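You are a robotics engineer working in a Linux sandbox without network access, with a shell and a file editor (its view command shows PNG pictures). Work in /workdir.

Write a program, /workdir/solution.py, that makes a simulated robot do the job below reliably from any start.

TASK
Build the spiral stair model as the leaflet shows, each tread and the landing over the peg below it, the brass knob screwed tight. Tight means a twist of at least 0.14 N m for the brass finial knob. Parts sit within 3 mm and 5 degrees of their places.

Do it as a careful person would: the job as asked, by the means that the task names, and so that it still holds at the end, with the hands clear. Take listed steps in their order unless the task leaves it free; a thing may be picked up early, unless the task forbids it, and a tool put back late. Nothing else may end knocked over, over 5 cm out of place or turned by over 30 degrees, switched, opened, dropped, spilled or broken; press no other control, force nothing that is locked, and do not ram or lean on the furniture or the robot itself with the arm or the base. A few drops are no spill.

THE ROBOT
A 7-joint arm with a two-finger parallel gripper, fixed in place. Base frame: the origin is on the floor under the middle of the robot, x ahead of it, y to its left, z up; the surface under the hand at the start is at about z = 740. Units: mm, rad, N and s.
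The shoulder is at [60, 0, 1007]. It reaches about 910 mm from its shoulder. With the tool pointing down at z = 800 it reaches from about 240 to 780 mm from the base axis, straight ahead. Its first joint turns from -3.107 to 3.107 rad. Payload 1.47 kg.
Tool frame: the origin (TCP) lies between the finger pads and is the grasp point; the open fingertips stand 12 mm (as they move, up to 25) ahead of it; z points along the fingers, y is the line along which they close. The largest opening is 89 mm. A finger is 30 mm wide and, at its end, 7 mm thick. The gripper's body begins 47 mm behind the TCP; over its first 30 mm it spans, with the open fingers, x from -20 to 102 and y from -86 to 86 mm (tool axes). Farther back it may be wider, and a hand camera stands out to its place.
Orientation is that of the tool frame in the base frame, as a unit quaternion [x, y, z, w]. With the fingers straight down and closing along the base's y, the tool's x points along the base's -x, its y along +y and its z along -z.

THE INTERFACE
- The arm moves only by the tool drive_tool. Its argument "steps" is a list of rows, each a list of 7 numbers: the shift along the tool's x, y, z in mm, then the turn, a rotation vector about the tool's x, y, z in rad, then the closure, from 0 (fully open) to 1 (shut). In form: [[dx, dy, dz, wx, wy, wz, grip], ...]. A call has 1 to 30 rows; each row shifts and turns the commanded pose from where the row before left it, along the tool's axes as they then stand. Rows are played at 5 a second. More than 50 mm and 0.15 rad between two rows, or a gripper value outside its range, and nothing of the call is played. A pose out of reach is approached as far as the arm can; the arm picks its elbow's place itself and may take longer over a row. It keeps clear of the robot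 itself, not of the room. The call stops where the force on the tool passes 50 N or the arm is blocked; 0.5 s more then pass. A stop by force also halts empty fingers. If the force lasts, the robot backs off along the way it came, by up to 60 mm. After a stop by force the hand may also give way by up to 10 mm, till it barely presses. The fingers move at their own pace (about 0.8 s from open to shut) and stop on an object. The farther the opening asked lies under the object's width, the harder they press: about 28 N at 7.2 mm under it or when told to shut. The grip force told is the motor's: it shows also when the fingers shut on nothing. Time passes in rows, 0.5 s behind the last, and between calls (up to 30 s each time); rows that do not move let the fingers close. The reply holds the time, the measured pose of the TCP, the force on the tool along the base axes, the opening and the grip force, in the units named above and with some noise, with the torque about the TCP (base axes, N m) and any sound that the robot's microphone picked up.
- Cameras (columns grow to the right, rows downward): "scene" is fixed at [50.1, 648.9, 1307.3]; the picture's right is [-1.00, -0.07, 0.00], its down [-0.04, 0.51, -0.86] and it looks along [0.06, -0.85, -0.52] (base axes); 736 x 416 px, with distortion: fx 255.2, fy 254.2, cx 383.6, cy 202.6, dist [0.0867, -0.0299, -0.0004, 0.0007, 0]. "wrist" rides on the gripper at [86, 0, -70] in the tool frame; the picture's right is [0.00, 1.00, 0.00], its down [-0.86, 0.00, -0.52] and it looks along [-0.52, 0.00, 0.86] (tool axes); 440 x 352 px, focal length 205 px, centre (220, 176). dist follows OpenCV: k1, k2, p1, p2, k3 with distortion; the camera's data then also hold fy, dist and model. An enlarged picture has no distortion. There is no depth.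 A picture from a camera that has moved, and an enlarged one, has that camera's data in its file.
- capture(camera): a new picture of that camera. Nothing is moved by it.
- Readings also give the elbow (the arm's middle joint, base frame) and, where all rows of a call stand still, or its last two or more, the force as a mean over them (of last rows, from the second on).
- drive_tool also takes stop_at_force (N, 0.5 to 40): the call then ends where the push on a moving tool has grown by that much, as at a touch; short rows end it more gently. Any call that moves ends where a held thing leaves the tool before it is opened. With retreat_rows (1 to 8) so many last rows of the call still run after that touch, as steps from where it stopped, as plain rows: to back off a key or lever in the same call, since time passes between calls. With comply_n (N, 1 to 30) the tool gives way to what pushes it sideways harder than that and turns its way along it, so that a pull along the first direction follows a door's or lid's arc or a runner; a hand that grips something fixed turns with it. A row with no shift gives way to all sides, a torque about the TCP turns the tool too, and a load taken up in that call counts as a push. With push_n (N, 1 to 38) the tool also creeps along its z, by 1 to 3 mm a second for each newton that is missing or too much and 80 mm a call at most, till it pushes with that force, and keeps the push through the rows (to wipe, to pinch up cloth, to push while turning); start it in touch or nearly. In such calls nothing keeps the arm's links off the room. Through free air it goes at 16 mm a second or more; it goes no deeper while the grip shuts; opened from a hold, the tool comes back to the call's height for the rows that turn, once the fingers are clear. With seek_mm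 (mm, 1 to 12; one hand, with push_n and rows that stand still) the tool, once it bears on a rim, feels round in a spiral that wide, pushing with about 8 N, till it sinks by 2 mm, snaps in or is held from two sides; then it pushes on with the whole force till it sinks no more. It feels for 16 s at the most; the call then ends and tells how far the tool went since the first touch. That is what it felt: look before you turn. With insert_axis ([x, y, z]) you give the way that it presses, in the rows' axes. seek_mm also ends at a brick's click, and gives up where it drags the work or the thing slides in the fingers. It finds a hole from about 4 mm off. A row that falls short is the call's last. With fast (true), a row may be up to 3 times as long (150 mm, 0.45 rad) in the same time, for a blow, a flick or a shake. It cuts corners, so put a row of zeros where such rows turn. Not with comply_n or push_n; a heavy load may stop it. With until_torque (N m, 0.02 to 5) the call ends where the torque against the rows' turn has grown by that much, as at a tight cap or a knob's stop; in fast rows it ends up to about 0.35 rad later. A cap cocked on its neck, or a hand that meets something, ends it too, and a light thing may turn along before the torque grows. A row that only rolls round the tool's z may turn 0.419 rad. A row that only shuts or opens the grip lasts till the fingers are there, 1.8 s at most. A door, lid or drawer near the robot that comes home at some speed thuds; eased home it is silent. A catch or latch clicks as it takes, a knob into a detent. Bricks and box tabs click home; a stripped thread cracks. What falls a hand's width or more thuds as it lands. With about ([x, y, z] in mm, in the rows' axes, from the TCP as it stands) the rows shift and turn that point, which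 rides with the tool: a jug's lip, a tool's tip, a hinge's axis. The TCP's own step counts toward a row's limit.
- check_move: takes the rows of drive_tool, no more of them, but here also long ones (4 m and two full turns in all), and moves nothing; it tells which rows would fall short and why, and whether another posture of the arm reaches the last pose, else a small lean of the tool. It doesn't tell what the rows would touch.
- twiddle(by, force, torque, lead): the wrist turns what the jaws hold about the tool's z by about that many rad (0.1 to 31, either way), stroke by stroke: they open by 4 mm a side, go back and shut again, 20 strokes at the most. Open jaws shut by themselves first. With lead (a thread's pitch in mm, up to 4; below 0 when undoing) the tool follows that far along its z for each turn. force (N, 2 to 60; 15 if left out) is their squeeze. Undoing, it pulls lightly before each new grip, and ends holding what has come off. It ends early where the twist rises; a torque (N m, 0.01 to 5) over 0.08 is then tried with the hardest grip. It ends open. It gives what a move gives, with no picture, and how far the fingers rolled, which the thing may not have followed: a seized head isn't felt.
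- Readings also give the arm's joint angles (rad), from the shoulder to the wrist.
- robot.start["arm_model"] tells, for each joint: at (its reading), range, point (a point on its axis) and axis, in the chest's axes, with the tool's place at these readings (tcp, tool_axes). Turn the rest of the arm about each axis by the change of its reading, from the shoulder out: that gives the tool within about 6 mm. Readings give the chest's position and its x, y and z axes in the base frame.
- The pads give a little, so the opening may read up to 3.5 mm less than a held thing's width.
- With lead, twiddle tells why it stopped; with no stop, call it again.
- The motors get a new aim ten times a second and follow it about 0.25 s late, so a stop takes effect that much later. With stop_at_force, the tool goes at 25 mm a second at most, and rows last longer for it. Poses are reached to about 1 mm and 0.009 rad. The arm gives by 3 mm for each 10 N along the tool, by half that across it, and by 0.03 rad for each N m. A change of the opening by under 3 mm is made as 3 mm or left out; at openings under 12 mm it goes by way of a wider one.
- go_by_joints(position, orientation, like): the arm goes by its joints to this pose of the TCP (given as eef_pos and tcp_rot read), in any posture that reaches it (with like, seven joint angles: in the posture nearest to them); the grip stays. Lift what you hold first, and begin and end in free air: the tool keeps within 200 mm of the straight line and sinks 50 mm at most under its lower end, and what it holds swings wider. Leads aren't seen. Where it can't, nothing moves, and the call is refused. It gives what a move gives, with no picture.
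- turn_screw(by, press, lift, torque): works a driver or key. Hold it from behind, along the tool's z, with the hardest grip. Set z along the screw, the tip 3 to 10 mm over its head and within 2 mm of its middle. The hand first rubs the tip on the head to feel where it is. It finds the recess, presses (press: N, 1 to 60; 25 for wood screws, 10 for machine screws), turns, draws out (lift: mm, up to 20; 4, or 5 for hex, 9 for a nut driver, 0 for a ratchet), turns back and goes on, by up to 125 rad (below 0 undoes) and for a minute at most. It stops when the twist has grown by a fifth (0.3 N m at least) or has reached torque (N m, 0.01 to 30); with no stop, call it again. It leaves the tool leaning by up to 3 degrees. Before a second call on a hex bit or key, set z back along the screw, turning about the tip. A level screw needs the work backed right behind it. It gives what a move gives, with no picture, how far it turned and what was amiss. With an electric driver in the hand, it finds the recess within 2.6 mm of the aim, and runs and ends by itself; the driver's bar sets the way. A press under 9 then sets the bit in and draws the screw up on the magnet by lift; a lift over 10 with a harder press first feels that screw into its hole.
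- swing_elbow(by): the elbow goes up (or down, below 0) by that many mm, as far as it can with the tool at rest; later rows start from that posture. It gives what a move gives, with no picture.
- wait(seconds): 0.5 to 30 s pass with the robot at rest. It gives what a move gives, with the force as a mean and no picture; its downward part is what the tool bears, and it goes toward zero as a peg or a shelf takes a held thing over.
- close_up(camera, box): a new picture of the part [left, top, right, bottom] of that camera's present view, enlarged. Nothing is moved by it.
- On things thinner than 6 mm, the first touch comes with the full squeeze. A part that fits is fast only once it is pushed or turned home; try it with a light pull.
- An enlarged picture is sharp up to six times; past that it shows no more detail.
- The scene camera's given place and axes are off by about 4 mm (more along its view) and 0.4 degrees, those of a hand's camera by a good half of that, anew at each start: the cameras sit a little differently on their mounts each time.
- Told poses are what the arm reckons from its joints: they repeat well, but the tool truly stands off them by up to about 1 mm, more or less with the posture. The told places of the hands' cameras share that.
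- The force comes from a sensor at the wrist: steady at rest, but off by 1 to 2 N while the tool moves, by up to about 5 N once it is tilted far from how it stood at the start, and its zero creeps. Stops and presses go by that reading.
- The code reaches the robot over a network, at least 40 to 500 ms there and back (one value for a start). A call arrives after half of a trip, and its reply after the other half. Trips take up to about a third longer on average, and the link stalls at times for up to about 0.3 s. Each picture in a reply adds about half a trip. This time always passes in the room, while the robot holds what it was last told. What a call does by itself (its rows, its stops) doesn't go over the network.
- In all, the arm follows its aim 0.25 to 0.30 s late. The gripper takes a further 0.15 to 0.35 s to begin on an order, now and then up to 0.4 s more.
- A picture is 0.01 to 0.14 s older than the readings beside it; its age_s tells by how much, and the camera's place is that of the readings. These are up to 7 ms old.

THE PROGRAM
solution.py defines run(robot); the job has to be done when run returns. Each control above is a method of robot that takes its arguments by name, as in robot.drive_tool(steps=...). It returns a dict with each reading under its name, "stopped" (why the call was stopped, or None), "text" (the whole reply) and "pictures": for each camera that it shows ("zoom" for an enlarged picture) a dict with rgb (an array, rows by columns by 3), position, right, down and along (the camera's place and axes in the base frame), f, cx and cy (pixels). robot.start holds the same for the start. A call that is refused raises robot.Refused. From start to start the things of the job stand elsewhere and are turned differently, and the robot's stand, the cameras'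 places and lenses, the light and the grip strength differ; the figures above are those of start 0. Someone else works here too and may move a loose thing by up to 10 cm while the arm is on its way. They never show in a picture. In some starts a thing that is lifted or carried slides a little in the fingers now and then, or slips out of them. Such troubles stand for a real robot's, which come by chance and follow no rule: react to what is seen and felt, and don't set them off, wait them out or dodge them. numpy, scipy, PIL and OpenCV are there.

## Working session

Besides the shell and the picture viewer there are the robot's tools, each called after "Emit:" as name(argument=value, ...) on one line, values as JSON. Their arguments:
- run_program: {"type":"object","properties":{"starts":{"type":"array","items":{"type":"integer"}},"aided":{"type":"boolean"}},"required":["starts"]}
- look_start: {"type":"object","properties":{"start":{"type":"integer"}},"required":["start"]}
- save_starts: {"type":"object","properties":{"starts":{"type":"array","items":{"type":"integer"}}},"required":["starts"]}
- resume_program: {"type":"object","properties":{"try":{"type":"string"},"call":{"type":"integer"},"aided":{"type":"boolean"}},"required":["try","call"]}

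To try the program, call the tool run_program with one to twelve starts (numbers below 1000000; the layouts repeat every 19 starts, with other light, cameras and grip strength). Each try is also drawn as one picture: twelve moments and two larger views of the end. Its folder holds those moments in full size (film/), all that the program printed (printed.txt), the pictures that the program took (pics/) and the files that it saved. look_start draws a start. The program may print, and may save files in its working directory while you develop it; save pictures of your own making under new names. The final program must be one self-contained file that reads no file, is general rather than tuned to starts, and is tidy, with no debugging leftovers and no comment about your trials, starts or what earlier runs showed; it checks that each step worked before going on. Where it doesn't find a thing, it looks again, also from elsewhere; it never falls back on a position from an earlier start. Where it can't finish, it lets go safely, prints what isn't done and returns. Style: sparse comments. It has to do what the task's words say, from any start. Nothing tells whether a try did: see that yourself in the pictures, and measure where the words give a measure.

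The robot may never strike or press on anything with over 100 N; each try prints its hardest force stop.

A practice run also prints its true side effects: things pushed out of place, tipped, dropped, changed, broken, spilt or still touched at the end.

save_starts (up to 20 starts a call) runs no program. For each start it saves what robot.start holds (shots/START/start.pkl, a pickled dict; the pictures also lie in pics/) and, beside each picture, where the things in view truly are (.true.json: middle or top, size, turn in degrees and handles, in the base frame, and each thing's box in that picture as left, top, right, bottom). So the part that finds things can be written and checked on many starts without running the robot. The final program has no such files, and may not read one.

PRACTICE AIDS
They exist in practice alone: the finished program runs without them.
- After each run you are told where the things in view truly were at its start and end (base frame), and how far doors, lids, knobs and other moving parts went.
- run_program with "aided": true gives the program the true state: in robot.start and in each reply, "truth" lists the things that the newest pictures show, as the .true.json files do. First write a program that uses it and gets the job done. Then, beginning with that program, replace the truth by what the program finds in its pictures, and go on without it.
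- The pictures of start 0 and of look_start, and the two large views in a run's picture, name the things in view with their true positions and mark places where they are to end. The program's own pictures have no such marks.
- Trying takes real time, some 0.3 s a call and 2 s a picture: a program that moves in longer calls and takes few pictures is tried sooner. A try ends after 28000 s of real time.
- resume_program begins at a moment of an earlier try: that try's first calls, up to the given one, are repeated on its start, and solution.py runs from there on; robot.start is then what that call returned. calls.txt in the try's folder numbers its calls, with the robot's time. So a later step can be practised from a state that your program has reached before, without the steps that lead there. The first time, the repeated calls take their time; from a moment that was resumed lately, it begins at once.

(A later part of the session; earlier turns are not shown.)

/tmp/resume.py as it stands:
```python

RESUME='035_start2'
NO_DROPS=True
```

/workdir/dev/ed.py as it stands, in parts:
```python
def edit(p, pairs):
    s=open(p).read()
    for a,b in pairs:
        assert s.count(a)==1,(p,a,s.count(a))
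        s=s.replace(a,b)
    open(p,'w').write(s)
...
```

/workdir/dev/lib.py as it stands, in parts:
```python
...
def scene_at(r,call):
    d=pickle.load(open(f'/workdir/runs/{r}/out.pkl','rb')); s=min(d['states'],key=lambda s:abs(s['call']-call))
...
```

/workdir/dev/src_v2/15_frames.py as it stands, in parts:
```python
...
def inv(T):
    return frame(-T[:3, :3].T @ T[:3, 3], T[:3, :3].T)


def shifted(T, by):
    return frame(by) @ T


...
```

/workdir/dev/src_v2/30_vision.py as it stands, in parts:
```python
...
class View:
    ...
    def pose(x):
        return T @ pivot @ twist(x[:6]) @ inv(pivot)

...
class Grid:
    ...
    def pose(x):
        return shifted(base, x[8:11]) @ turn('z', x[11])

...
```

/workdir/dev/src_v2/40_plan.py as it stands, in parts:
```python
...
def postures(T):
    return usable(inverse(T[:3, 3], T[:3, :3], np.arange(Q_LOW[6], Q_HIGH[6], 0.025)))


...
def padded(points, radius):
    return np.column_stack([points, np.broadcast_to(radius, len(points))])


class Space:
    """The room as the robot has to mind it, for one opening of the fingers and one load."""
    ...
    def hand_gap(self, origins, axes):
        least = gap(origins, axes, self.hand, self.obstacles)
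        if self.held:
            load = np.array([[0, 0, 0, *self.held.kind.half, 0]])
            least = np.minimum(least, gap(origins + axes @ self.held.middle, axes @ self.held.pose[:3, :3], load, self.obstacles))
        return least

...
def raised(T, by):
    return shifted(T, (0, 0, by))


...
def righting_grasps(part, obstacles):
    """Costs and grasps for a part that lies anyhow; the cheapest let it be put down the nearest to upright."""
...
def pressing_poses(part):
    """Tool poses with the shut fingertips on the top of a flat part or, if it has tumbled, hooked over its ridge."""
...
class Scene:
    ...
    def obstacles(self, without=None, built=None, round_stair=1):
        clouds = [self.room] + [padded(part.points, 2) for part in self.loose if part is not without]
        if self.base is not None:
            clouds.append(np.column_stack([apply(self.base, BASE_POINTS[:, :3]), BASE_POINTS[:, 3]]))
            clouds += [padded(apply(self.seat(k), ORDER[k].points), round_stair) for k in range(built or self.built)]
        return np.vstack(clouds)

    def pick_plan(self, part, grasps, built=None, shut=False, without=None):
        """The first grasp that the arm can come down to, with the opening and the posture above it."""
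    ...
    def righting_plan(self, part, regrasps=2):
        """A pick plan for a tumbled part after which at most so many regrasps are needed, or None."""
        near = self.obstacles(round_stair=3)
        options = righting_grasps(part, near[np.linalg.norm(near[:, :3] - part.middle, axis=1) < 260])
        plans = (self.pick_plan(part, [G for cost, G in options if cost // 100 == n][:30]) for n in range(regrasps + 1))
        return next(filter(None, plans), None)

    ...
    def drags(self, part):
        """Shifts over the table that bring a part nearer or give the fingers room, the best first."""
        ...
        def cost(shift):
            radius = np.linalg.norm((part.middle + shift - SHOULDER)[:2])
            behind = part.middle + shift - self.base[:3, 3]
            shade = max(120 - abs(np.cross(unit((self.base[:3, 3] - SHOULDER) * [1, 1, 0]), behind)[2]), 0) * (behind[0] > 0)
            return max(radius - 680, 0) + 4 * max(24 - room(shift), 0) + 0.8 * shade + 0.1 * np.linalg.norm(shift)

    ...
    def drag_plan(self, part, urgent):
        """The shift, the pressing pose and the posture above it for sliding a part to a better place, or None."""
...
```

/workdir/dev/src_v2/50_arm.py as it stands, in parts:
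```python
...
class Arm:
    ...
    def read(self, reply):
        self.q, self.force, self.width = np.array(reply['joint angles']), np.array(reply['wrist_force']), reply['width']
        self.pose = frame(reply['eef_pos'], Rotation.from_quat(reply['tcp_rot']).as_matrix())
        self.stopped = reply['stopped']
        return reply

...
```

```bash
cd /workdir && cat dev/src/30_vision.py
```

```text
# ---- Seeing


def table_tint(pic):
    """Red against blue of the table top, from a picture that is mostly of it."""
    L = np.log(pic['rgb'][:200].astype(np.float32) + 6)
    tint = L[..., 0] - L[..., 2]
    return float(np.median(tint[tint < np.percentile(tint, 15) + 0.12]))


def true_tool(told, mount):
    outward = unit((told[:3, 3] - SHOULDER) * [1, 1, 0])
    tilt = mount[6] * outward + mount[7] * np.array([-outward[1], outward[0], 0])
    return frame(told[:3, 3], Rotation.from_rotvec(tilt).as_matrix() @ told[:3, :3])


class View:
    """A picture with its camera. The mount error is a twist of the camera and two tilts of the wrist."""

    def __init__(self, pic, mount, tint):
        self.f, self.centre = pic['f'], np.array([pic['cx'], pic['cy']]) - 0.5
        self.told = frame(pic['position'], np.stack([pic['right'], pic['down'], pic['along']], 1)) @ inv(CAMERA)
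        self.set_mount(mount)
        rgb = pic['rgb'].astype(np.float32)
        self.shape = rgb.shape[:2]
        self.free = np.ones(self.shape, np.uint8)
        L = np.log(cv2.GaussianBlur(rgb, (0, 0), 0.7) + 6)
        table = np.abs(L[..., 0] - L[..., 2] - tint) < 0.12
        ref = np.median(L[table], 0) if table.mean() > 0.02 else 4.6 + np.array([tint / 2, 0, -tint / 2])
        L -= ref.astype(np.float32)
        self.tones = np.dstack([L[..., 0] - L[..., 2], L[..., 0] - L[..., 1], L[..., 1]])
        self.level = level = cv2.GaussianBlur(rgb, (0, 0), 0.5) / np.exp(ref).astype(np.float32)
        self.red, self.green = level[..., 0], level[..., 1]
        self.gold = level[..., 0] + level[..., 1] - 2 * level[..., 2]
        self.yellow = 2 * (L[..., 1] - L[..., 2])

    def set_mount(self, mount):
        self.tool = true_tool(self.told, mount)
        self.pose = self.tool @ CAMERA @ twist(mount[:6])
        self.eye = self.pose[:3, 3]

    def project(self, P):
        c = (P - self.eye) @ self.pose[:3, :3]
        return self.centre + self.f * c[..., :2] / np.maximum(c[..., 2:], 5.0)

    def on_plane(self, uv, z):
        ray = self.pose[:3, :3] @ [*(np.asarray(uv) - self.centre) / self.f, 1]
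        return self.eye + ray * (z - self.eye[2]) / min(ray[2], -1e-3)

    def inside(self, uv, border=2):
        return (uv > border).all(-1) & (uv < np.array(self.shape[::-1]) - 1 - border).all(-1)

    def sample(self, image, uv):
        uv = np.clip(uv, -9, 9999).astype(np.float32)
        return cv2.remap(image, uv[..., 0], uv[..., 1], cv2.INTER_LINEAR, borderMode=cv2.BORDER_REPLICATE)

    def without(self, bodies):
        """A copy in which the pictures of some convex bodies are not searched."""
        view = copy.copy(self)
        view.free = self.free.copy()
        for P in bodies:
            if ((P - self.eye) @ self.pose[:3, 2]).min() > 5:
                cv2.fillConvexPoly(view.free, cv2.convexHull(np.round(self.project(P)).astype(np.int32)), 0)
        return view

    def sees(self, P):
        uv = self.project(P)
        flat_uv = uv.reshape(-1, 2).round().astype(int).clip(0, np.array(self.shape[::-1]) - 1)
        return self.inside(uv) & (self.free[flat_uv[:, 1], flat_uv[:, 0]] > 0).reshape(uv.shape[:-1])

    def colours(self, P):
        """Masks of the colour classes at a grid of points."""
        warm, reddish, light = np.moveaxis(self.sample(self.tones, self.project(P)), -1, 0)
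        seen = self.sees(P)
        brassy = reddish < 0.37 * warm
        masks = dict(table=(np.abs(warm) < 0.2) & (light > -0.7), wood=(warm > 0.75) & ~brassy & (light > -0.45),
                     white=(warm > 0.25) & (warm < 0.7) & (light > 0.2), brass=(warm > 0.6) & brassy,
                     black=(warm < 0.62) & (light < np.where(warm > 0.22, -0.15, -0.65)))
        return {'seen': seen, **{name: mask & seen for name, mask in masks.items()}}


def match_edges(view, T, edges, image, reach):
    """Looks across each edge, up to reach mm, for where the image falls the most or, if in colour, changes the most."""
    P, along, dark = apply(T, edges[:, :3]), edges[:, 3:6] @ T[:3, :3].T, edges[:, 6:] @ T[:3, :3].T
    uv = view.project(P)
    t = unit(view.project(P + 0.2 * along) - uv)
    n = np.stack([t[:, 1], -t[:, 0]], 1)
    n *= np.sign(dot(n, view.project(P + 0.2 * dark) - uv))[:, None]
    scale = view.f / np.median(np.linalg.norm(P - view.eye, axis=1))
    width = max(reach * scale, 1.5)
    s = np.arange(-np.ceil(width) - 2, np.ceil(width) + 2.1, 0.5)
    line = uv[:, None] + s[None, :, None] * n[:, None]
    profile = sum(view.sample(image, line + k * t[:, None]) for k in (-1, 0, 1)) / 3
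    fall = profile[:, :-4] + profile[:, 1:-3] - profile[:, 3:-1] - profile[:, 4:]
    if image.ndim == 3:
        fall = np.sqrt((fall ** 2).mean(-1))
    s = s[2:-2]
    peak = (fall[:, 1:-1] >= fall[:, :-2]) & (fall[:, 1:-1] > fall[:, 2:])
    merit = np.where(peak, np.minimum(fall[:, 1:-1], 0.8) * np.exp(-0.5 * (s[1:-1] / width) ** 2), 0)
    k, i = merit.argmax(1) + 1, np.arange(len(P))
    a, b, c = fall[i, k - 1], fall[i, k], fall[i, k + 1]
    offset = s[k] + 0.25 * np.clip((a - c) / np.minimum(a - 2 * b + c, -1e-6), -1, 1)
    found = uv + offset[:, None] * n
    seen = view.sees(P)
    weight = np.clip((b - 0.1) / 0.2, 0, 1) * (merit.max(1) > 0) * seen * view.inside(found)
    return dict(view=view, points=edges[:, :3], normal=n, found=found, weight=weight, seen=seen,
                spread=np.full(len(P), max(width / 3, 0.5)), scale=scale)


def misses(T, match):
    return dot(match['view'].project(apply(T, match['points'])) - match['found'], match['normal'])


def solve(errors, matches, x, prior, rounds=3):
    """Robust Gauss-Newton on errors(x), with x drawn to zero by its prior spread."""
    weight, spread = (np.concatenate([m[key] for m in matches]) for key in ('weight', 'spread'))
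    for _ in range(rounds):
        r = errors(x)
        J = np.stack([(errors(x + 1e-4 * e) - r) / 1e-4 for e in np.eye(len(x))], 1)
        w = 0.3 * weight / (spread ** 2 + r ** 2)
        x = x - np.linalg.solve(J.T @ (J * w[:, None]) + np.diag(prior ** -2.0), J.T @ (w * r) + x / prior ** 2)
    return x


def agreement(errors, matches):
    """Share of the edge samples in view that lie on an edge of the picture."""
    weight, seen = (np.concatenate([m[key] for m in matches]) for key in ('weight', 'seen'))
    near = np.abs(errors) < np.concatenate([np.full(len(m['seen']), 0.6 + 0.25 * m['scale']) for m in matches])
    return float((np.minimum(2 * weight, 1) * near).sum() / max(seen.sum(), 0.6 * len(seen)))


LYING = np.array([8, 8, 1e-3, 1e-5, 1e-5, 0.2])
HELD = np.array([2, 1, 2, 0.02, 0.06, 0.02])
PIVOTED = np.array([1e-3, 1e-3, 1e-3, 1e-5, 0.1, 1e-5])
TUMBLED = np.array([3, 3, 3, 0.15, 0.15, 0.15])
ON_POST = np.array([1, 1, 5, 0.1, 0.1, 0.15])
SLIPS = [(x, 0, z, 0, pitch, 0) for pitch in (0, -0.15, 0.15, -0.3) for z in (0, 4) for x in (0, -5, 5, -10, 10)]


def fit_pose(views, kind, T, prior, reaches=(5, 3, 1.5, 0.8, 0.5), about=None):
    """Moves a part's model from pose T onto its edges in the pictures, which may be a little off against each other."""
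    pivot = frame(kind.middle if about is None else about)
    prior = np.array([*prior, 0.2, *[0.5] * 2 * len(views) * (len(views) > 1)])

    def pose(x):
        return T @ pivot @ twist(x[:6]) @ inv(pivot)

    def errors(x):
        now, offsets = pose(x), np.append(x[7:], [0, 0]).reshape(-1, 2)
        return np.concatenate([misses(now, m) + m['scale'] * m['normal'] @ offsets[views.index(m['view'])] for m in matches]) + x[6]

    x = np.zeros(len(prior))
    for reach in reaches:
        matches = [match_edges(view, pose(x), edges, image, reach) for view in views for edges, image in kind.edges(view, pose(x))]
        x = solve(errors, matches, x, prior, 2)
    return pose(x), agreement(errors(x), matches)


class Grid:
    """A map of the table at 2 mm a cell; rows run along x."""
    CELL = 2.0

    def __init__(self, x, y):
        self.corner = np.array([x[0], y[0]], float)
        self.xy = np.stack(np.meshgrid(np.arange(*x, self.CELL), np.arange(*y, self.CELL), indexing='ij'), -1)

    def at(self, z):
        return np.dstack([self.xy, np.full(self.xy.shape[:2], z)])

    def place(self, row, column):
        return self.corner + self.CELL * np.array([row, column])

    def cells(self, xy):
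        index = np.round((np.asarray(xy)[..., :2] - self.corner) / self.CELL).astype(int)
        return tuple(np.moveaxis(index.clip(0, np.array(self.xy.shape[:2]) - 1), -1, 0))


def disc(diameter):
    n = int(diameter / Grid.CELL) | 1
    return cv2.getStructuringElement(cv2.MORPH_ELLIPSE, (n, n))


def correlate(image, kernel):
    return cv2.filter2D(image.astype(np.float32), -1, kernel.astype(np.float32) / kernel.sum(), borderType=cv2.BORDER_CONSTANT)


def stencil(kind, yaw, size=33):
    xy = apply(turn('z', yaw), at_height(kind.outline, 0) - kind.middle)[:, 1::-1] / Grid.CELL + size
    return cv2.fillPoly(np.zeros((2 * size + 1,) * 2, np.uint8), [np.round(xy * 16).astype(np.int32)], 1, shift=4)


def blobs(mask, least_area):
    n, labels, stats, centres = cv2.connectedComponentsWithStats(mask.astype(np.uint8))
    return [(labels == i, stats[i], centres[i]) for i in range(1, n) if stats[i, 4] * Grid.CELL ** 2 >= least_area]


def stands_alone(blob, colours, least=0.4):
    """Whether table top shows round a blob."""
    blob = blob.astype(np.uint8)
    around = (cv2.dilate(blob, disc(56)) > cv2.dilate(blob, disc(16))) & colours['seen']
    return (colours['table'] & around).sum() >= least * max(around.sum(), 1)


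def guess_slabs(view, grid, kind):
    colours = view.colours(grid.at(TABLE + kind.height))
    area = cv2.contourArea(kind.outline.astype(np.float32))
    mask = cv2.morphologyEx(colours[kind.colour].astype(np.uint8), cv2.MORPH_CLOSE, disc(10))
    yaws = np.radians(np.arange(0, 180 if kind is TREAD else 360, 7.5))
    stencils = [stencil(kind, yaw) for yaw in yaws]
    for blob, (left, top, w, h, size), _ in blobs(mask, 0.3 * area):
        if size * Grid.CELL ** 2 > 6 * area or not stands_alone(blob, colours, 0.25):
            continue
        top, left = max(top - 12, 0), max(left - 12, 0)
        window = np.s_[top:top + h + 24, left:left + w + 24]
        evidence = np.where(colours['seen'][window], 1.5 * mask[window] - 0.5, 0.5)
        scores = np.stack([correlate(evidence, s) for s in stencils])
        while scores.max() > 0.62:
            k, row, column = np.unravel_index(scores.argmax(), scores.shape)
            middle = flat(*grid.place(top + row, left + column), TABLE, yaws[k])
            yield [middle @ turn('z', flip) @ frame(-kind.middle * [1, 1, 0]) for flip in ((0, np.pi) if kind is TREAD else (0,))]
            taken = np.zeros(evidence.shape, np.uint8)
            taken[row, column] = 1
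            evidence[cv2.dilate(taken, stencils[k][::-1, ::-1]) > 0] = -0.5
            scores = np.stack([correlate(evidence, s) for s in stencils])


def guess_rounds(view, grid, kind):
    colours = view.colours(grid.at(TABLE + kind.height / 2))
    mask = cv2.morphologyEx(colours[kind.colour].astype(np.uint8), cv2.MORPH_CLOSE, disc(6))
    for blob, stats, centre in blobs(cv2.morphologyEx(mask, cv2.MORPH_OPEN, disc(12)), 170):
        if stats[4] * Grid.CELL ** 2 < 2000 and stands_alone(blob, colours):
            yield [flat(*grid.place(*centre[::-1]), TABLE, 0)]


def find_parts(view, grid):
    found = []
    for kind in (TREAD, LANDING, SLEEVE, KNOB):
        for guesses in (guess_rounds if kind.round else guess_slabs)(view, grid, kind):
            pose, quality = max((fit_pose([view], kind, T, LYING) for T in guesses), key=lambda fit: fit[1])
            if quality > (0.4 if kind.round else 0.55):
                found.append((Part(kind, frame(pose[:3, 3]) if kind.round else pose), quality))
    return found


def find_patches(view, grid, kind):
    """Places and areas of the patches that have the colour of a kind of part."""
    mask = view.colours(grid.at(TABLE + 12))[kind.colour].astype(np.uint8)
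    return [(np.append(grid.place(*centre[::-1]), TABLE + 12), stats[4])
            for _, stats, centre in blobs(cv2.morphologyEx(mask, cv2.MORPH_OPEN, disc(10)), 130)]


def colour_evidence(views, kind, P, obstacles):
    """How much the views speak for a part's being at each of the points."""
    colours = [view.colours(P) for view in views]
    others = [name for name in ('wood', 'white', 'brass') if name != kind.colour]
    evidence = np.mean([1.5 * c[kind.colour] - 0.5 * c['black'] - c['table'] - sum(0.7 * c[name] for name in others) for c in colours], 0)
    blocked = (P[..., 2] < TABLE - 1) | (cKDTree(obstacles[:, :3]).query(P, distance_upper_bound=3)[0] < 3)
    return evidence - 1.5 * blocked


def silhouette_poses(views, kind, place, obstacles):
    """Distinct poses near a place in which a part would cover the most of its colour in all views."""
    cell, reach, count, chance = 2.5, kind.half[0] + 55, 1500, np.random.default_rng(0)
    corner = np.maximum(place - reach, (-np.inf, -np.inf, TABLE - 3 * cell))
    shape = (place + reach - corner) // cell
    P = corner + cell * np.moveaxis(np.indices(shape.astype(int)), 0, -1)
    evidence = colour_evidence(views, kind, P.reshape(-1, *P.shape[2:]), obstacles).reshape(P.shape[:3])
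    evidence = gaussian_filter(evidence - 0.005 * np.maximum(P[..., 2] - place[2] + 20, 0), 0.7)
    body = 0.9 * (kind.points - kind.middle)[::len(kind.points) // 70]

    def score(p, R):
        index = np.round((p[:, None] + body @ R.inv().as_matrix() - corner) / cell).clip(0, shape - 1).astype(int)
        return evidence[tuple(np.moveaxis(index, -1, 0))].mean(1) - 0.02 * np.maximum(np.linalg.norm((p - place)[:, :2], axis=1) - 45, 0)

    p = P.reshape(-1, 3)[chance.choice(np.argsort(gaussian_filter(evidence, 2), None)[-3000:], count)]
    R = Rotation.from_quat(chance.normal(size=(count, 4)))
    best = score(p, R)
    for step in np.geomspace(8, 0.7, 90):
        moved = p + chance.normal(0, step / 2, (count, 3))
        turned = Rotation.from_rotvec(chance.normal(0, step / 50, (count, 3))) * R
        scores = score(moved, turned)
        better = scores[:, None] > best[:, None]
        p, R, best = np.where(better, moved, p), Rotation.from_quat(np.where(better, turned.as_quat(), R.as_quat())), np.maximum(scores, best)
    poses, axes = [], [2] if kind.round else [0, 2]
    for k in np.argsort(-best)[:np.sum(best > max(best.max() - 0.4, 0.15))]:
        T = frame(p[k], R[k].as_matrix()) @ frame(-kind.middle)
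        if len(poses) < 24 and all(np.linalg.norm(apply(other, kind.middle) - p[k]) > 15 or np.linalg.norm((other - T)[:3, axes]) > 0.5 for other in poses):
            poses.append(T)
    return poses


def find_anyhow(views, kind, place, obstacles):
    """Pose of a part that lies near a place in any attitude, or None."""
    def merit(fit):
        pose, quality = fit
        seen = sum(view.sees(apply(pose, edges[:, :3])).sum() for view in views for edges, _ in kind.edges(view, pose))
        return seen * (quality - 0.4) * (apply(pose, kind.points)[:, 2].min() > TABLE - 4.5)

    fits = [fit_pose(views, kind, T, TUMBLED, (6, 4, 2.5, 1.5)) for T in silhouette_poses(views, kind, place, obstacles)]
    fits = [fit_pose(views, kind, T, TUMBLED, (2, 1.5, 1)) for T, _ in sorted(fits, key=merit)[-5:]]
    best = max(fits, key=merit, default=None)
    return best[0] if best and best[1] > 0.5 and merit(best) > 25 else None


def find_held(view, held, prior):
    """Pose in the hand of a held part, which may have slid or tipped between the pads."""
    pads, kind = frame((0, 0, 18)), held.kind
    about = apply(inv(held.pose), pads[:3, 3])
    slips = SLIPS if prior is HELD else SLIPS[:1]
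    if kind is KNOB:  # its outline tells little of its tilt, and its facets may stand any way
        prior, slips = prior * [1, 1, 1, 0.1, 0.03, 15], [(*slip[:5], yaw) for slip in slips for yaw in (0, 0.26)]
    best, best_quality = None, -1
    for slip in slips:
        pose, quality = fit_pose([view], kind, view.tool @ pads @ twist(slip) @ inv(pads) @ held.pose, prior, (3, 2, 1, 0.6), about)
        if quality > best_quality + 0.08:
            best, best_quality = pose, quality
        if best_quality > (0.72 if kind.round else 0.85):
            break
    pose, quality = fit_pose([view], kind, best, prior, (0.8, 0.5, 0.4), about)
    return inv(view.tool) @ pose, quality


def fit_on_post(views, kind, T):
    return fit_pose(views, kind, T, ON_POST, about=(0, 0, kind.height / 2))


def find_on_post(views, kind, seat, top):
    """Pose of a part that hangs anywhere on the post above its seat, or None."""
    yaws = [0] if kind.round else np.radians(np.arange(0, 360, 6))
    guesses = [seat @ flat(0, 0, height, yaw) for height in np.arange(0, top, 5) for yaw in yaws]
    P = np.array([apply(T, kind.middle + 0.85 * (kind.points - kind.middle)) for T in guesses])
    cover = np.mean([view.colours(P)[kind.colour] for view in views], (0, 2))
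    fits = [fit_on_post(views, kind, guesses[i]) for i in np.argsort(-cover)[:20] if cover[i] > 0.3]
    pose, quality = max((fit for fit in fits if fit[0][2, 3] > seat[2, 3] - 6), key=lambda fit: fit[1], default=(None, 0))
    return pose if quality > 0.5 else None


def is_seated(kind, pose, seat):
    error = inv(seat) @ pose
    height = error[2, 3] - 1 if kind.round else apply(error, (*SOCKET, 0))[2]
    return np.hypot(*error[:2, 3]) < 3.5 and abs(height) < 3.5 and (kind.round or abs(yaw_of(error)) < np.radians(3))


def support(view, part):
    return fit_pose([view], part.kind, part.pose, LYING / 5, (1.5, 0.8))[1]


def is_gone(view, part):
    colours = view.colours((part.middle + 0.7 * (part.points - part.middle))[None])
    return colours['table'].sum() > max(0.6 * colours['seen'].sum(), 0.25 * len(part.points))


def find_base(views, grid):
    """Rough pose of the base: on its top, at the post, with x along the white mark."""
    colours = [view.colours(grid.at(TABLE + BASE_HEIGHT)) for view in views]
    seen = np.maximum(sum(c['seen'].astype(float) for c in colours), 1)
    dark, table = (sum(c[name].astype(float) for c in colours) / seen for name in ('black', 'table'))
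    inner = np.pad(disc(2 * BASE_RADIUS), 12)
    outer = disc(2 * BASE_RADIUS + 48) - inner
    score = correlate(dark, inner) * np.minimum(correlate(table, outer), 0.5)
    if score.max() < 0.25:
        return None
    centre = grid.place(*np.unravel_index(score.argmax(), score.shape))
    inside = np.array([(x, y, 0) for x in range(20, 72, 4) for y in range(-12, 13, 4)], float)

    def brightness(yaw):
        P = apply(flat(*centre, TABLE + BASE_HEIGHT, yaw), inside)[None]
        return sum((np.clip(view.sample(view.green, view.project(P)), 0, 1.2) * view.sees(P)).sum() for view in views) / \
            max(sum(view.sees(P).sum() for view in views), 1)

    return flat(*centre, TABLE + BASE_HEIGHT, max(np.radians(np.arange(0, 360, 2)), key=brightness))


def find_open_table(views, grid):
    """The cells of the table top, with the small things on it and the unseen part of its near edge filled in."""
    covered = ~np.any([view.colours(grid.at(TABLE))['table'] for view in views], 0)
    _, labels = cv2.connectedComponents(cv2.morphologyEx(covered.astype(np.uint8), cv2.MORPH_OPEN, disc(50)))
    border = np.concatenate([labels[0], labels[-1], labels[:, 0], labels[:, -1]])
    mask, rows = ~np.isin(labels, border[border > 0]), np.arange(len(labels))[:, None]
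    return mask | (rows >= mask.any(1).argmax()) & (rows < mask.argmax(0)) & (np.abs(grid.xy[..., 1]) < 400)


def base_edges(view, T):
    eye = apply(inv(T), view.eye)
    rim = circle_edges((0, 0), BASE_RADIUS, 0, False, 120)
    far_rim = rim[rim[:, 6:] @ eye > -BASE_RADIUS + 10]
    tangents = np.arctan2(eye[1], eye[0]) + np.arccos(POST_RADIUS / max(np.hypot(*eye[:2]), 5)) * np.array([1, -1])
    post = np.array([[POST_RADIUS * np.cos(a), POST_RADIUS * np.sin(a), z, 0, 0, 1, np.cos(a), np.sin(a), 0]
                     for a in tangents for z in np.arange(POST_HEIGHT - 110, POST_HEIGHT - 14, 2.0)])
    tip = outline_edges(view, T, POST_TIP, True)
    tip = tip[tip[:, 2] > POST_HEIGHT - 6]
    return [(polygon_edges(MARK, 0), view.red), (far_rim, view.green), (np.vstack([post, tip]), view.yellow)]


def fit_base(views, base, mount_spread, reaches):
    """Pose of the base and error of the camera's mount, from pictures taken all round the post."""
    def pose(x):
        return shifted(base, x[8:11]) @ turn('z', x[11])

    def errors(x):
        for view in views:
            view.set_mount(x[:8])
        now = pose(x)
        return np.concatenate([misses(now, m) + x[12 + m['set']] for m in matches])

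    x = np.zeros(15)
    prior = np.array([*mount_spread, 10, 10, 0.15, 0.1, 0.3, 0.3, 1.0])
    for reach in reaches:
        matches = [dict(match_edges(view, pose(x), edges, image, reach), set=k)
                   for view in views for k, (edges, image) in enumerate(base_edges(view, pose(x)))]
        for m in matches:
            m['spread'] = np.maximum(m['spread'], 0.3 * m['scale'])
        x = solve(errors, matches, x, prior)
    return pose(x), x[:8], agreement(errors(x), matches)
```

```bash
cd /workdir && for f in lib.py log.py inj.py res.sh at.py tr.sh ctx.sh build.sh ed.py mont.py; do echo "=== $f"; cat dev/$f; done
```

```text
=== lib.py
import sys,pickle,json,time,glob;sys.path.insert(0,'/workdir/dev')
for f in sorted(glob.glob('/workdir/dev/src/*.py')): exec(compile(open(f).read(),f,'exec'))
np.set_printoptions(precision=2, suppress=True, linewidth=170)
KINDS=dict(tread=TREAD,landing=LANDING,sleeve=SLEEVE,knob=KNOB)
def true_part(t):
    k=[v for n,v in KINDS.items() if n in t['name']][0]
    return Part(k, flat(*t['centre'][:2],740,np.radians(t['yaw']))@frame(-k.middle*[1,1,0]))
def true_parts(i):
    out=[]
    for c in ('scene','wrist'):
        for t in json.load(open(f'/workdir/shots/{i}/pics/000_{c}.true.json'))['things']:
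            if not any(n in t['name'] for n in KINDS): continue
            p=true_part(t)
            if all(np.linalg.norm(p.middle-o.middle)>5 for o in out): out.append(p)
    return out
def saved(i):
    return pickle.load(open(sorted(glob.glob(f'/workdir/runs/01[123]_start{i}/out.pkl'))[-1],'rb'))
def handless(v,w): return v.without(apply(v.tool, box_corners(b + [0, 0, 0, 1, 1, 1, 0])) for b in (*finger_boxes(w), HAND_BOXES[0] - [0, 0, 3, 0, 0, 2, 0]))
def saved_views(o):
    out=[]
    for pic,w in o['pics']:
        v=View(pic,np.append(o['mount'],[0,0])[:8],o['tint'])
        v=handless(v,w)
        out.append(v)
    return out
def saved_scene(i):
    o=saved(i); S=Scene(np.array(o['camera'])); S.base=o['base']; S.set_open_table(o['margin']>0); S.loose=true_parts(i); return S
def regrid(m):
    if m.shape==(415,870): return m>0
    o=np.zeros((415,870),bool); o[25:,70:830]=m>0; o[:35]=False; return o
def scene_at(r,call):
    d=pickle.load(open(f'/workdir/runs/{r}/out.pkl','rb')); s=min(d['states'],key=lambda s:abs(s['call']-call))
    S=Scene(np.array(d['start']['scene']['position'])); vars(S).update(s['scene']); S.set_open_table(regrid(d['margin']))
    S.loose=[Part(KINDS[n],*T) for n,*T in s['loose']]; return S,s,d
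=== log.py


import pickle, functools, copy, glob, os
np.set_printoptions(precision=2, suppress=True, linewidth=170)
def _fmt(v):
    if isinstance(v, Part): return f'{v.kind.name}{v.middle[:2].round()}/{np.degrees(yaw_of(v.pose)):.0f}' + ('' if v.upright else f'/t{np.degrees(tilt_of(v.pose)):.0f}') + '?' * (not v.sure)
    if isinstance(v, Kind): return v.name
    if isinstance(v, tuple): return '(' + ','.join(map(_fmt, v)) + ')'
    if isinstance(v, list): return f'[{len(v)}]'
    if isinstance(v, Fit): return ''
    if isinstance(v, np.ndarray) and v.shape == (4, 4): return f'T{v[:3,3].round(1)}'
    if isinstance(v, np.ndarray): return str(v.round(0)) if len(v) < 4 else ''
    if isinstance(v, (float, np.floating)): return f'{v:.2f}'
    return str(v)[:60]
_depth = [0]; _now = [0, 0]; _out = dict(log=[], states=[], truth=[], seen=[]); _notes = []
def _trace(cls, name):
    f = getattr(cls, name)
    @functools.wraps(f)
    def g(self, *a, **k):
        print('  ' * _depth[0] + f'> {name} {" ".join(map(_fmt, a))} @{_now[1]} {_now[0]:.0f}s')
        _depth[0] += 1
        try:
            r = f(self, *a, **k)
        except Exception as e:
            print('  ' * _depth[0] + f'! {name}: {e!r}'); raise
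        finally:
            _depth[0] -= 1
        if r is not None and r is not True: print('  ' * _depth[0] + f'< {name} {_fmt(r)}')
        return r
    setattr(cls, name, g)
def _spy(robot):
    for name in ('capture', 'close_up', 'drive_tool', 'go_by_joints', 'wait', 'twiddle', 'check_move', 'swing_elbow'):
        def w(f, name):
            def g(**k):
                r = f(**k); _now[1] += 1; _now[0] = r.get('time_s', _now[0])
                if (r.get('stopped') and 'as much as was asked' not in r['stopped']) or name == 'twiddle':
                    print('  ' * _depth[0] + f'# {name} @{_now[1]}: {(r["stopped"] or "")[:90]} F={r.get("wrist_force")} w={r.get("width")} z={r["eef_pos"][2]}', r.get('fingers rolled', ''))
                for key in r:
                    if 'sound' in key or 'hear' in key: print('  ' * _depth[0] + f'# SOUND @{_now[1]} {r[key]}')
                return r
            return g
        setattr(robot, name, w(getattr(robot, name), name))
_last = [None]
_vi = View.__init__
def _vinit(self, pic, mount, tint):
    _last[0] = {k: v for k, v in pic.items() if k != 'truth'}; _vi(self, pic, mount, tint); _pics[:] = _pics[-3:] + _last
View.__init__ = _vinit
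_mh = Builder.measure_hold
def _measure_hold(self, *args):
    a = self.arm.held
    try:
        return _mh(self, *args)
    finally:
        b = self.arm.held or a; D = inv(a.pose) @ b.pose
        _out['log'].append(dict(k=self.scene.built, kind=a.kind.name, before=a.pose, after=b.pose, pic=_last[0], width=self.arm.width))
        if np.linalg.norm(D[:3, 3]) > 1.5: print('  ' * _depth[0] + f'hold change {D[:3,3]} rot {np.degrees(rotvec(D))} w={self.arm.width}')
Builder.measure_hold = _measure_hold
_in = Builder.confirm
def _inspect(self, k):
    try: return _in(self, k)
    finally: _out['seen'].append(dict(k=k, pic=_last[0], width=self.arm.width))
Builder.confirm = _inspect
_fa = find_anyhow; _pics = []
def find_anyhow(views, kind, place, obstacles):
    T = _fa(views, kind, place, obstacles)
    _out.setdefault('exams', []).append(dict(call=_now[1], kind=kind.name, place=place, pose=T, pics=_pics[-len(views):], free=[v.free for v in views], obstacles=obstacles))
    near = ''
    if 'truth' in _b[0].robot.start:
        t = _b[0].robot.capture(camera='wrist')['truth']; t = t['things'] if isinstance(t, dict) else t
        near = [(x['centre'], x.get('tilt', 0)) for x in t if kind.name in x['name'] and np.linalg.norm(x['centre'][:2] - place[:2]) < 70]
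    print('  ' * _depth[0] + f'found n{len(views)}', None if T is None else (apply(T, kind.middle + [0, 0, 3.5 * (kind is TREAD)]).round(1), round(np.degrees(tilt_of(T)))), 'true', near)
    return T
_fp = find_on_post
def find_on_post(views, kind, seat, top):
    T = _fp(views, kind, seat, top)
    _out.setdefault('posts', []).append(dict(call=_now[1], kind=kind.name, seat=seat, top=top, pose=T, pics=_pics[-len(views):]))
    print('  ' * _depth[0] + f'on post n{len(views)}', None if T is None else ((inv(seat) @ T)[:3, 3], np.degrees(rotvec(inv(seat) @ T))))
    return T
def _truth(b):
    if 'truth' not in b.robot.start or b.scene.base is None: return None
    t = b.robot.capture(camera='scene')['truth']
    t = t['things'] if isinstance(t, dict) else t
    _out['truth'].append((b.scene.built, t)); return t
def _errors(b, t):
    rows = []
    for k, kind in enumerate(ORDER):
        c = apply(b.scene.seat(k) @ turn('z', SET_BACK[k]), kind.middle + [0, 0, 3.5 * (kind is TREAD)])
        near = [x for x in t if kind.name in x['name'] and abs(x['centre'][2] - c[2]) < 7 and np.linalg.norm(x['centre'][:2] - c[:2]) < 70]
        if near:
            x = near[0]; rows.append((k, np.linalg.norm(x['centre'] - c), 0 if kind.round else np.degrees(wrap(np.radians(x['yaw']) - yaw_of(b.scene.seat(k)) - SET_BACK[k]))))
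    return rows
_st = Builder.step
def _step(self, *a):
    _truth(self)
    arm = {k: v for k, v in vars(self.arm).items() if k in ('aim', 'zero', 'opening')}
    pk = lambda p: p and (p.kind.name, p.pose, p.sure)
    _out['states'].append(copy.deepcopy(dict(call=_now[1], time=_now[0], arm=arm, held=pk(self.arm.held), loose=[pk(p) for p in self.scene.loose], pic=self.robot.start['pictures']['wrist']['f'],
        scene={k: v for k, v in vars(self.scene).items() if k in ('base', 'built')}, own={k: (v and vars(v)) if k == 'fit' else v for k, v in vars(self).items() if k not in ('robot', 'arm', 'scene')})))
    print(f'step @{_now[1]} built {self.scene.built} loose {len(self.scene.loose)}')
    try:
        return _st(self, *a)
    except Exception as e:
        _notes.append(f'k{self.scene.built}@{_now[1]} {e}'[:70]); raise
Builder.step = _step
for _n in ('survey', 'calibrate', 'pick', 'park', 'drag', 'fit_on', 'withdraw', 'tighten', 'finish', 'regrip', 'review', 'examine'):
    if hasattr(Builder, _n): _trace(Builder, _n)
_bi = Builder.__init__; _b = [None]
def _init(self, robot):
    path = globals().get('RESUME')
    if path:
        d = pickle.load(open(f'/workdir/runs/{path}/out.pkl', 'rb'))
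        robot.start['pictures'] = d['start']
    _bi(self, robot); _b[0] = self; _out['start'] = {k: {a: b for a, b in v.items() if a != 'truth'} for k, v in robot.start['pictures'].items()}
    if path:
        s = min(d['states'], key=lambda s: abs(s['time'] - robot.start['time_s'])); _now[:] = s['time'], s['call']
        up = lambda p: p and Part({k.name: k for k in ORDER}[p[0]], *p[1:])
        vars(self).update(s['own']); vars(self.scene).update(s['scene']); vars(self.arm).update(s['arm'])
        if self.fit: f = Fit(0); vars(f).update(self.fit); self.fit = f
        self.scene.loose, self.arm.held = [up(p) for p in s['loose']], up(s['held'])
        self.scene.set_open_table(d['margin'] > 0)
        print('resumed at', s['call'], s['time'], robot.start['time_s'])
Builder.__init__ = _init
_run = run
def run(robot):
    _spy(robot)
    import builtins
    out = open('trace.txt', 'w', buffering=1); shown = builtins.print
    globals()['print'] = lambda *a, **k: shown(*a, file=out)
    try:
        _run(robot)
    finally:
        b = _b[0]; t = _truth(b)
        _out.update(base=b.scene.base, mount=b.mount, tint=b.tint, margin=b.scene.margin)
        pickle.dump(_out, open('out.pkl', 'wb'))
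        shown('built', b.scene.built, '; '.join(_notes)[:600])
        if t:
            rows = _errors(b, t)
            shown(len(rows), 'yaw', ' '.join(f'{r[2]:.1f}' for r in rows[:13]), 'maxpos', round(max([0] + [r[1] for r in rows]), 1))
=== inj.py


# dev only: lets go of carried parts at chance moments
_inj = dict(rng=None, ks=None, armed=False)
_ctp = Builder.carry_to_post
def _carry(self, k):
    if _inj['rng'] is None:
        _inj['rng'] = np.random.default_rng(int(abs(self.scene.base[0, 3]) * 1000))
        _inj['ks'] = set(_inj['rng'].choice(12, 3, replace=False)) | {_inj['rng'].integers(12, 15)}
    _inj['armed'] = k in _inj['ks'] and not globals().get('NO_DROPS'); _inj['ks'].discard(k)
    return _ctp(self, k)
Builder.carry_to_post = _carry
_go = Builder.go
def _go2(self, q):
    if _inj['armed'] and self.arm.held:
        _inj['armed'] = False; arm = self.arm
        way = [arm.q] + self.space().route(arm.q, q)
        s = np.cumsum([0] + [np.linalg.norm(LEVERS * (a - b)) for a, b in zip(way, way[1:])]); u = _inj['rng'].uniform(0.15, 0.97) * s[-1]
        for p, t in zip(way[1:], s[1:]):
            if t < u: arm.swing(p)
        arm.swing(np.array([np.interp(u, s, c) for c in np.array(way).T]))
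        arm.grip(arm.held.width + 14); arm.rest(); arm.grip(0)
        print('DROP', arm.held.kind.name, apply(arm.pose, arm.held.middle).round(), 'post', self.scene.base[:3, 3].round())
        _notes.append('DROP'); self.check_hold()
    return _go(self, q)
Builder.go = _go2
=== res.sh
# usage: res.sh RUN [extra files] : builds a resuming dev program
r=$1; shift; printf "\nRESUME='$r'\nNO_DROPS=True\n" > /tmp/resume.py; bash dev/build.sh dev/log.py /tmp/resume.py "$@"
=== at.py
import pickle,sys
r,c=sys.argv[1],int(sys.argv[2])
d=pickle.load(open(f'/workdir/runs/{r}/out.pkl','rb')); s=max((s for s in d['states'] if s['call']<=c),key=lambda s:s['call'])
L=[l.split() for l in open(f'/workdir/runs/{r}/calls.txt')]
print(s['call'],s['time'],[l for l in L if l[0].isdigit() and abs(float(l[1])-s['time'])<0.06])
=== tr.sh
# usage: tr.sh run from to  : short trace between two call numbers
awk -v a=${2:-0} -v b=${3:-99999} '{ if (match($0,/@[0-9]+/)) c=substr($0,RSTART+1,RLENGTH-1)+0; if (c>=a && c<=b) print }' runs/$1/trace.txt | grep -v -E '^ +(probe|pressed|walls|shoulder|rubbed|load|peg|back|seat|seen|knob|pull|! (fit_on|pick|park|examine|survey)) ?' | grep -v -E '^(step|Setback: the .* slipped|DROPX)' | sed -e 's/the commanded pose is now the measured one//' -e 's/ [0-9]*s$//' | cut -c1-150
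=== ctx.sh
# usage: ctx.sh run pattern before after
grep -B${3:-6} -A${4:-6} -e "$2" runs/$1/trace.txt | grep -v -e walls -e ' back ' | cut -c1-150
=== build.sh
#!/bin/bash
# usage: build.sh [extra dev file ...]
cd /workdir; cat dev/src/*.py "$@" > solution.py; python -m py_compile solution.py && wc -l solution.py
=== ed.py
def edit(p, pairs):
    s=open(p).read()
    for a,b in pairs:
        assert s.count(a)==1,(p,a,s.count(a))
        s=s.replace(a,b)
    open(p,'w').write(s)
def cut(p,a,b,new):
    s=open(p).read(); i=s.index(a); j=s.index(b,i); open(p,'w').write(s[:i]+new+s[j:])
V,P,A,J,K='dev/src/30_vision.py','dev/src/40_plan.py','dev/src/50_arm.py','dev/src/60_job.py','dev/src/20_parts.py'
=== mont.py
import cv2, numpy as np
def mont(ims, cols, path, scale=1):
    ims = [i['rgb'] if isinstance(i, dict) else i for i in ims]
    h = max(i.shape[0] for i in ims); w = max(i.shape[1] for i in ims)
    out = []
    for i in ims:
        if i.ndim == 2: i = np.dstack([i] * 3)
        c = np.zeros((h, w, 3), np.uint8); c[:i.shape[0], :i.shape[1]] = i; out.append(c)
    while len(out) % cols: out.append(out[0] * 0)
    m = np.vstack([np.hstack(out[i:i + cols]) for i in range(0, len(out), cols)])
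    if scale != 1: m = cv2.resize(m, None, fx=scale, fy=scale, interpolation=cv2.INTER_AREA if scale < 1 else cv2.INTER_CUBIC)
    cv2.imwrite(path, m[:, :, ::-1])
def proj(pic, P):
    d = np.asarray(P, float) - pic['position']; z = d @ pic['along']
    return np.stack([pic['cx'] + pic['f'] * (d @ pic['right']) / z, pic['cy'] + pic['f'] * (d @ pic['down']) / z], -1)
def rect(pic, o, ex, ey, xr, yr, s, grid=10):
    xs = np.arange(xr[0], xr[1], 1 / s); ys = np.arange(yr[1], yr[0], -1 / s)
    X, Y = np.meshgrid(xs, ys)
    uv = proj(pic, np.array(o) + X[..., None] * np.array(ex) + Y[..., None] * np.array(ey)).astype(np.float32) - 0.5
    im = cv2.remap(pic['rgb'], uv[..., 0], uv[..., 1], cv2.INTER_CUBIC)
    if grid:
        ov = im.copy()
        for x in range(int(np.ceil(xr[0] / grid)) * grid, int(xr[1]), grid):
            u = int(round((x - xr[0]) * s)); cv2.line(ov, (u, 0), (u, im.shape[0]), (0, 255, 0), 1); cv2.putText(im, str(x), (u + 1, 10), 0, 0.35, (255, 255, 0)); cv2.putText(ov, str(x), (u + 1, 10), 0, 0.35, (255, 255, 0))
        for y in range(int(np.ceil(yr[0] / grid)) * grid, int(yr[1]), grid):
            v = int(round((yr[1] - y) * s)); cv2.line(ov, (0, v), (im.shape[1], v), (0, 255, 0), 1); cv2.putText(im, str(y), (1, v - 1), 0, 0.35, (255, 255, 0)); cv2.putText(ov, str(y), (1, v - 1), 0, 0.35, (255, 255, 0))
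        im = cv2.addWeighted(im, 0.75, ov, 0.25, 0)
    return im
def dirs(deg):
    a = np.radians(deg); return np.array([np.cos(a), np.sin(a), 0]), np.array([-np.sin(a), np.cos(a), 0])
```

```bash
cd /workdir && bash dev/tr.sh 038_start2 0 9999 | head -40; cat > /tmp/d1.py <<'E'
exec(open('/workdir/dev/lib.py').read())
S,s,d=scene_at('038_start2',365)
print(S.built,S.base[:3,3],[(p.kind.name,p.middle.round(),p.upright) for p in S.loose])
part=[p for p in S.loose if not p.upright][0]
print(part.pose)
t=time.time(); sh=S.drags(part); print(len(sh),sh[:10],time.time()-t)
t=time.time(); ps=[i for i,T in enumerate(pressing_poses(part)) if S.pick_plan(part,[inv(part.pose)@raised(T,4)],shut=True)]; print(len(ps),ps,time.time()-t)
grasps=[G for _, G in righting_grasps(part, padded(part.points, 2))[:30:3]]
print(len(grasps))
print([s for s in sh[:48:4] if S.pick_plan(part.shifted(s), grasps, without=part)])
E
python /tmp/d1.py
```

```text
resumed at 151 256.5 256.5
> examine tread [828. 277. 752.] @153
  found n4 (array([825.8, 276.8, 747.8]), 160) true [([827.0, 276.0, 748.0], 161)]
> drag tread[827. 277.]/-75/t160 False @163
< drag False
> pick tread[687. 306.]/-167 (T[68.9  0.  29.2],44,) @163
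> fit_on 1 @169
> drag tread[827. 277.]/-75/t160 False @201
< drag False
> pick tread[535. 326.]/-75 (T[68.9  0.  29.2],44,) @201
> fit_on 2 @210
> drag tread[827. 277.]/-75/t160 False @242
< drag False
> pick tread[553. -47.]/119 (T[68.9  0.  29.2],44,) @242
> fit_on 3 @251
> drag tread[827. 277.]/-75/t160 False @283
< drag False
> pick tread[405.  82.]/-11 (T[68.9  0.  29.2],44,) @283
> fit_on 4 @292
  hold change [ 0.54  0.26 -3.44] rot [ 0.24 -2.48 -0.22] w=28.1
> drag tread[827. 277.]/-75/t160 False @328
< drag False
> pick tread[384. -38.]/-88 (T[68.9  0.  29.2],44,) @328
> fit_on 5 @335
> drag tread[827. 277.]/-75/t160 False @365
< drag False
> pick tread[581. 485.]/-59 (T[68.9  0.  29.2],44,) @365
> fit_on 6 @372
6 [604.39 150.65 754.3 ] [('tread', array([362., 402., 747.]), np.True_), ('tread', array([581., 485., 747.]), np.True_), ('tread', array([ 520., -184.,  747.]), np.True_), ('tread', array([ 614., -285.,  747.]), np.True_), ('tread', array([ 741., -192.,  748.]), np.True_), ('knob', array([344., 308., 750.]), np.True_), ('landing', array([743., -14., 748.]), np.True_), ('tread', array([827., 277., 751.]), np.False_), ('sleeve', array([651., -29., 754.]), np.True_)]
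[[  0.26  -0.91  -0.33 820.76]
 [ -0.96  -0.25  -0.09 309.61]
 [  0.     0.34  -0.94 758.03]
 [  0.     0.     0.     1.  ]]
237 [array([-173.87,   46.59,    0.  ]), array([-183.53,   49.18,    0.  ]), array([-164.21,   44.  ,    0.  ]), array([-193.19,   51.76,    0.  ]), array([-202.84,   54.35,    0.  ]), array([-212.5 ,   56.94,    0.  ]), array([-222.16,   59.53,    0.  ]), array([-231.82,   62.12,    0.  ]), array([-154.55,   41.41,    0.  ]), array([-144.89,   38.82,    0.  ])] 0.14493393898010254
21 [87, 254, 256, 266, 278, 280, 290, 292, 302, 303, 305, 314, 316, 326, 328, 329, 338, 339, 341, 350, 352] 2.6833419799804688
8
[]
```

```bash
cd /workdir && cat > /tmp/d1.py <<'E'
exec(open('/workdir/dev/lib.py').read())
S,s,d=scene_at('038_start2',365)
part=[p for p in S.loose if not p.upright][0]
opts=righting_grasps(part, padded(part.points, 2))
sh=S.drags(part)
p2=part.shifted(sh[0]); p3=part.shifted(np.array([-330,-20,0.]))
for c,G in opts:
    T=part.pose@G
    print(round(c),T[:3,2],T[:3,1],[S.pick_plan(p,[G],without=part) is not None for p in (p2,p3)], Space(S.obstacles(part),40).hand_gap((p2.pose@G)[None,:3,3],(p2.pose@G)[None,:3,:3]), len(postures(p2.pose@G)))
E
python /tmp/d1.py
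```

```text
143 [-0.12 -0.63 -0.77] [ 0.91  0.25 -0.34] [False, True] [0.59] 0
144 [-0.12 -0.63 -0.77] [-0.91 -0.25  0.34] [False, True] [0.75] 0
144 [-0.05 -0.75 -0.66] [-0.91 -0.25  0.34] [False, True] [0.88] 0
147 [ 0.02 -0.84 -0.54] [-0.91 -0.25  0.34] [False, True] [0.41] 0
205 [-0.35 -0.01 -0.94] [-0.91 -0.25  0.34] [False, False] [0.68] 0
205 [-0.31 -0.17 -0.94] [ 0.91  0.25 -0.34] [False, True] [0.69] 0
205 [-0.31 -0.17 -0.94] [-0.91 -0.25  0.34] [False, False] [0.63] 0
205 [-0.35 -0.01 -0.94] [ 0.91  0.25 -0.34] [False, False] [0.62] 0
222 [-0.39  0.16 -0.91] [-0.91 -0.25  0.34] [False, False] [0.52] 0
222 [-0.25 -0.34 -0.91] [-0.91 -0.25  0.34] [False, True] [0.5] 0
223 [-0.39  0.16 -0.91] [ 0.91  0.25 -0.34] [False, False] [0.58] 0
223 [-0.25 -0.34 -0.91] [ 0.91  0.25 -0.34] [False, True] [0.62] 0
236 [-0.41  0.33 -0.85] [ 0.91  0.25 -0.34] [False, False] [0.76] 0
236 [-0.41  0.33 -0.85] [-0.91 -0.25  0.34] [False, False] [0.64] 0
236 [-0.19 -0.49 -0.85] [-0.91 -0.25  0.34] [False, True] [0.62] 0
236 [-0.19 -0.49 -0.85] [ 0.91  0.25 -0.34] [False, True] [0.55] 0
242 [-0.42  0.48 -0.77] [-0.91 -0.25  0.34] [False, False] [0.49] 0
243 [-0.12 -0.63 -0.77] [-0.91 -0.25  0.34] [False, True] [0.45] 0
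243 [-0.12 -0.63 -0.77] [ 0.91  0.25 -0.34] [False, True] [0.59] 0
243 [-0.42  0.48 -0.77] [ 0.91  0.25 -0.34] [False, False] [0.58] 0
244 [-0.42  0.62 -0.66] [ 0.91  0.25 -0.34] [False, False] [1.01] 0
244 [-0.05 -0.75 -0.66] [-0.91 -0.25  0.34] [False, True] [0.88] 0
246 [-0.41  0.74 -0.54] [ 0.91  0.25 -0.34] [False, False] [0.39] 0
247 [ 0.02 -0.84 -0.54] [-0.91 -0.25  0.34] [False, True] [0.41] 0
```

```bash
cd /workdir && python - <<'E'
import sys; sys.path.insert(0,'dev')
from ed import *
edit(P,[("return max(radius - 680, 0) + 4","return max(radius - (680 if part.upright else 540), 0) + 4")])
E
cat > /tmp/d1.py <<'E'
exec(open('/workdir/dev/lib.py').read())
for c in (163,201,242,283,328,365):
    S,s,d=scene_at('038_start2',c)
    part=[p for p in S.loose if not p.upright][0]
    t=time.time(); sh=S.drags(part); a=S.drag_plan(part,False); t1=time.time()-t; b=S.drag_plan(part,True)
    print(c,sh[:3],a and a[0],b and b[0],round(t1,1))
    if b:
        p2=part.shifted(b[0]); S.loose[S.loose.index(part)]=p2
        r=S.righting_plan(p2); a=S.drag_plan(p2,False); print('   then',r is not None,a and a[0])
E
python /tmp/d1.py
```

```text
Traceback (most recent call last):
  File "/tmp/d1.py", line 4, in <module>
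    part=[p for p in S.loose if not p.upright][0]
         ~~~~~~~~~~~~~~~~~~~~~~~~~~~~~~~~~~~~~^^^
IndexError: list index out of range
```

```bash
cd /workdir && sed -i 's/(163,201/(201/' /tmp/d1.py && python /tmp/d1.py
```

```text
201 [array([-231.82,   62.12,    0.  ]), array([-222.16,   59.53,    0.  ]), array([-212.5 ,   56.94,    0.  ])] None [-231.82   62.12    0.  ] 1.2
   then False None
242 [array([-231.82,   62.12,    0.  ]), array([-222.16,   59.53,    0.  ]), array([-212.5 ,   56.94,    0.  ])] None [-231.82   62.12    0.  ] 0.9
   then False [-96.59 -25.88   0.  ]
283 [array([-231.82,   62.12,    0.  ]), array([-222.16,   59.53,    0.  ]), array([-212.5 ,   56.94,    0.  ])] None [-231.82   62.12    0.  ] 1.4
   then False [-96.59 -25.88   0.  ]
328 [array([-231.82,   62.12,    0.  ]), array([-222.16,   59.53,    0.  ]), array([-212.5 ,   56.94,    0.  ])] None [-231.82   62.12    0.  ] 1.5
   then False [-96.59 -25.88   0.  ]
365 [array([-231.82,   62.12,    0.  ]), array([-222.16,   59.53,    0.  ]), array([-212.5 ,   56.94,    0.  ])] None [-231.82   62.12    0.  ] 1.4
   then False [-96.59 -25.88   0.  ]
```

```bash
cd /workdir && python dev/at.py 038_start2 365 && bash dev/res.sh 038_start2
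```

```text
365 628.3 [['361', '628.3', 's', 'drive_tool']]
2056 solution.py
```

Emit:
resume_program(try="038_start2", call=361, aided=true)

```text
start 2: the program ran to its end; ended at 2450 s after 1108 calls; force stops 0; side effects: none; picture: runs/039_start2/film.png
truly, at the start (base frame, mm): stair tread middle [408.0, 82.0, 751.0], turned -11.0 degrees; stair tread middle [384.0, -38.0, 751.0], turned -89.0 degrees; stair tread middle [363.0, 402.0, 751.0], turned -147.0 degrees; stair tread middle [521.0, -184.0, 751.0], turned 47.0 degrees; stair tread middle [537.0, 325.0, 751.0], turned -75.0 degrees; stair tread middle [555.0, -48.0, 751.0], turned 119.0 degrees; stair tread middle [722.0, 126.0, 751.0], turned -42.0 degrees; stair tread middle [616.0, -286.0, 751.0], turned -137.0 degrees; stair tread middle [688.0, 305.0, 751.0], turned -167.0 degrees; stair tread middle [467.0, 174.0, 751.0], turned 26.0 degrees; stair tread middle [584.0, 485.0, 751.0], turned -59.0 degrees; stair tread middle [741.0, -191.0, 751.0], turned 136.0 degrees; stair landing middle [742.0, -14.0, 747.0], turned 64.0 degrees; newel sleeve middle [789.0, 198.0, 754.0], turned -88.0 degrees; brass finial knob middle [348.0, 307.0, 750.0], turned 3.0 degrees
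truly, at the end (base frame, mm): stair tread middle [572.0, 154.0, 860.0], turned 173.0 degrees; stair tread middle [578.0, 168.0, 824.0], turned 146.0 degrees; stair tread middle [508.0, 306.0, 751.0], turned 173.0 degrees; stair tread middle [436.0, 211.0, 751.0], turned 173.0 degrees; stair tread middle [610.0, 183.0, 795.0], turned 82.0 degrees; stair tread middle [597.0, 182.0, 810.0], turned 104.0 degrees; stair tread middle [827.0, 276.0, 748.0], turned -75.0 degrees; stair tread middle [411.0, -5.0, 751.0], turned 173.0 degrees; stair tread middle [623.0, 178.0, 780.0], turned 59.0 degrees; stair tread middle [632.0, 169.0, 765.0], turned 35.0 degrees; stair tread middle [572.0, 155.0, 838.0], turned 172.0 degrees; stair tread middle [555.0, -30.0, 751.0], turned 173.0 degrees; stair landing middle [742.0, -14.0, 747.0], turned 64.0 degrees; newel sleeve middle [651.0, -31.0, 754.0], turned -75.0 degrees; brass finial knob middle [348.0, 307.0, 750.0], turned 3.0 degrees
built 6 k6@405 the tread is not seen on its seat; k6@428 the tread slipped out of the fingers; k6@522 the tread did not go down onto its seat; k6@632 the tread did not go down onto its seat; k6@734 the tread did not go down onto its seat; k6@839 the tread did not go down onto its seat; k6@945 the tread did not go down onto its seat; k6@1050 the tread did not go down onto its seat; k6@1153 the tread did not go down onto its seat; k6@1258 the tread did not go down onto its seat; k6@1360 the tread did not go down onto its seat; k6@1468 the tread did not go down onto its seat
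7 yaw -1.1 -1.1 -2.1 -4.1 13.9 15.9 -7.1 maxpos 9.6
```

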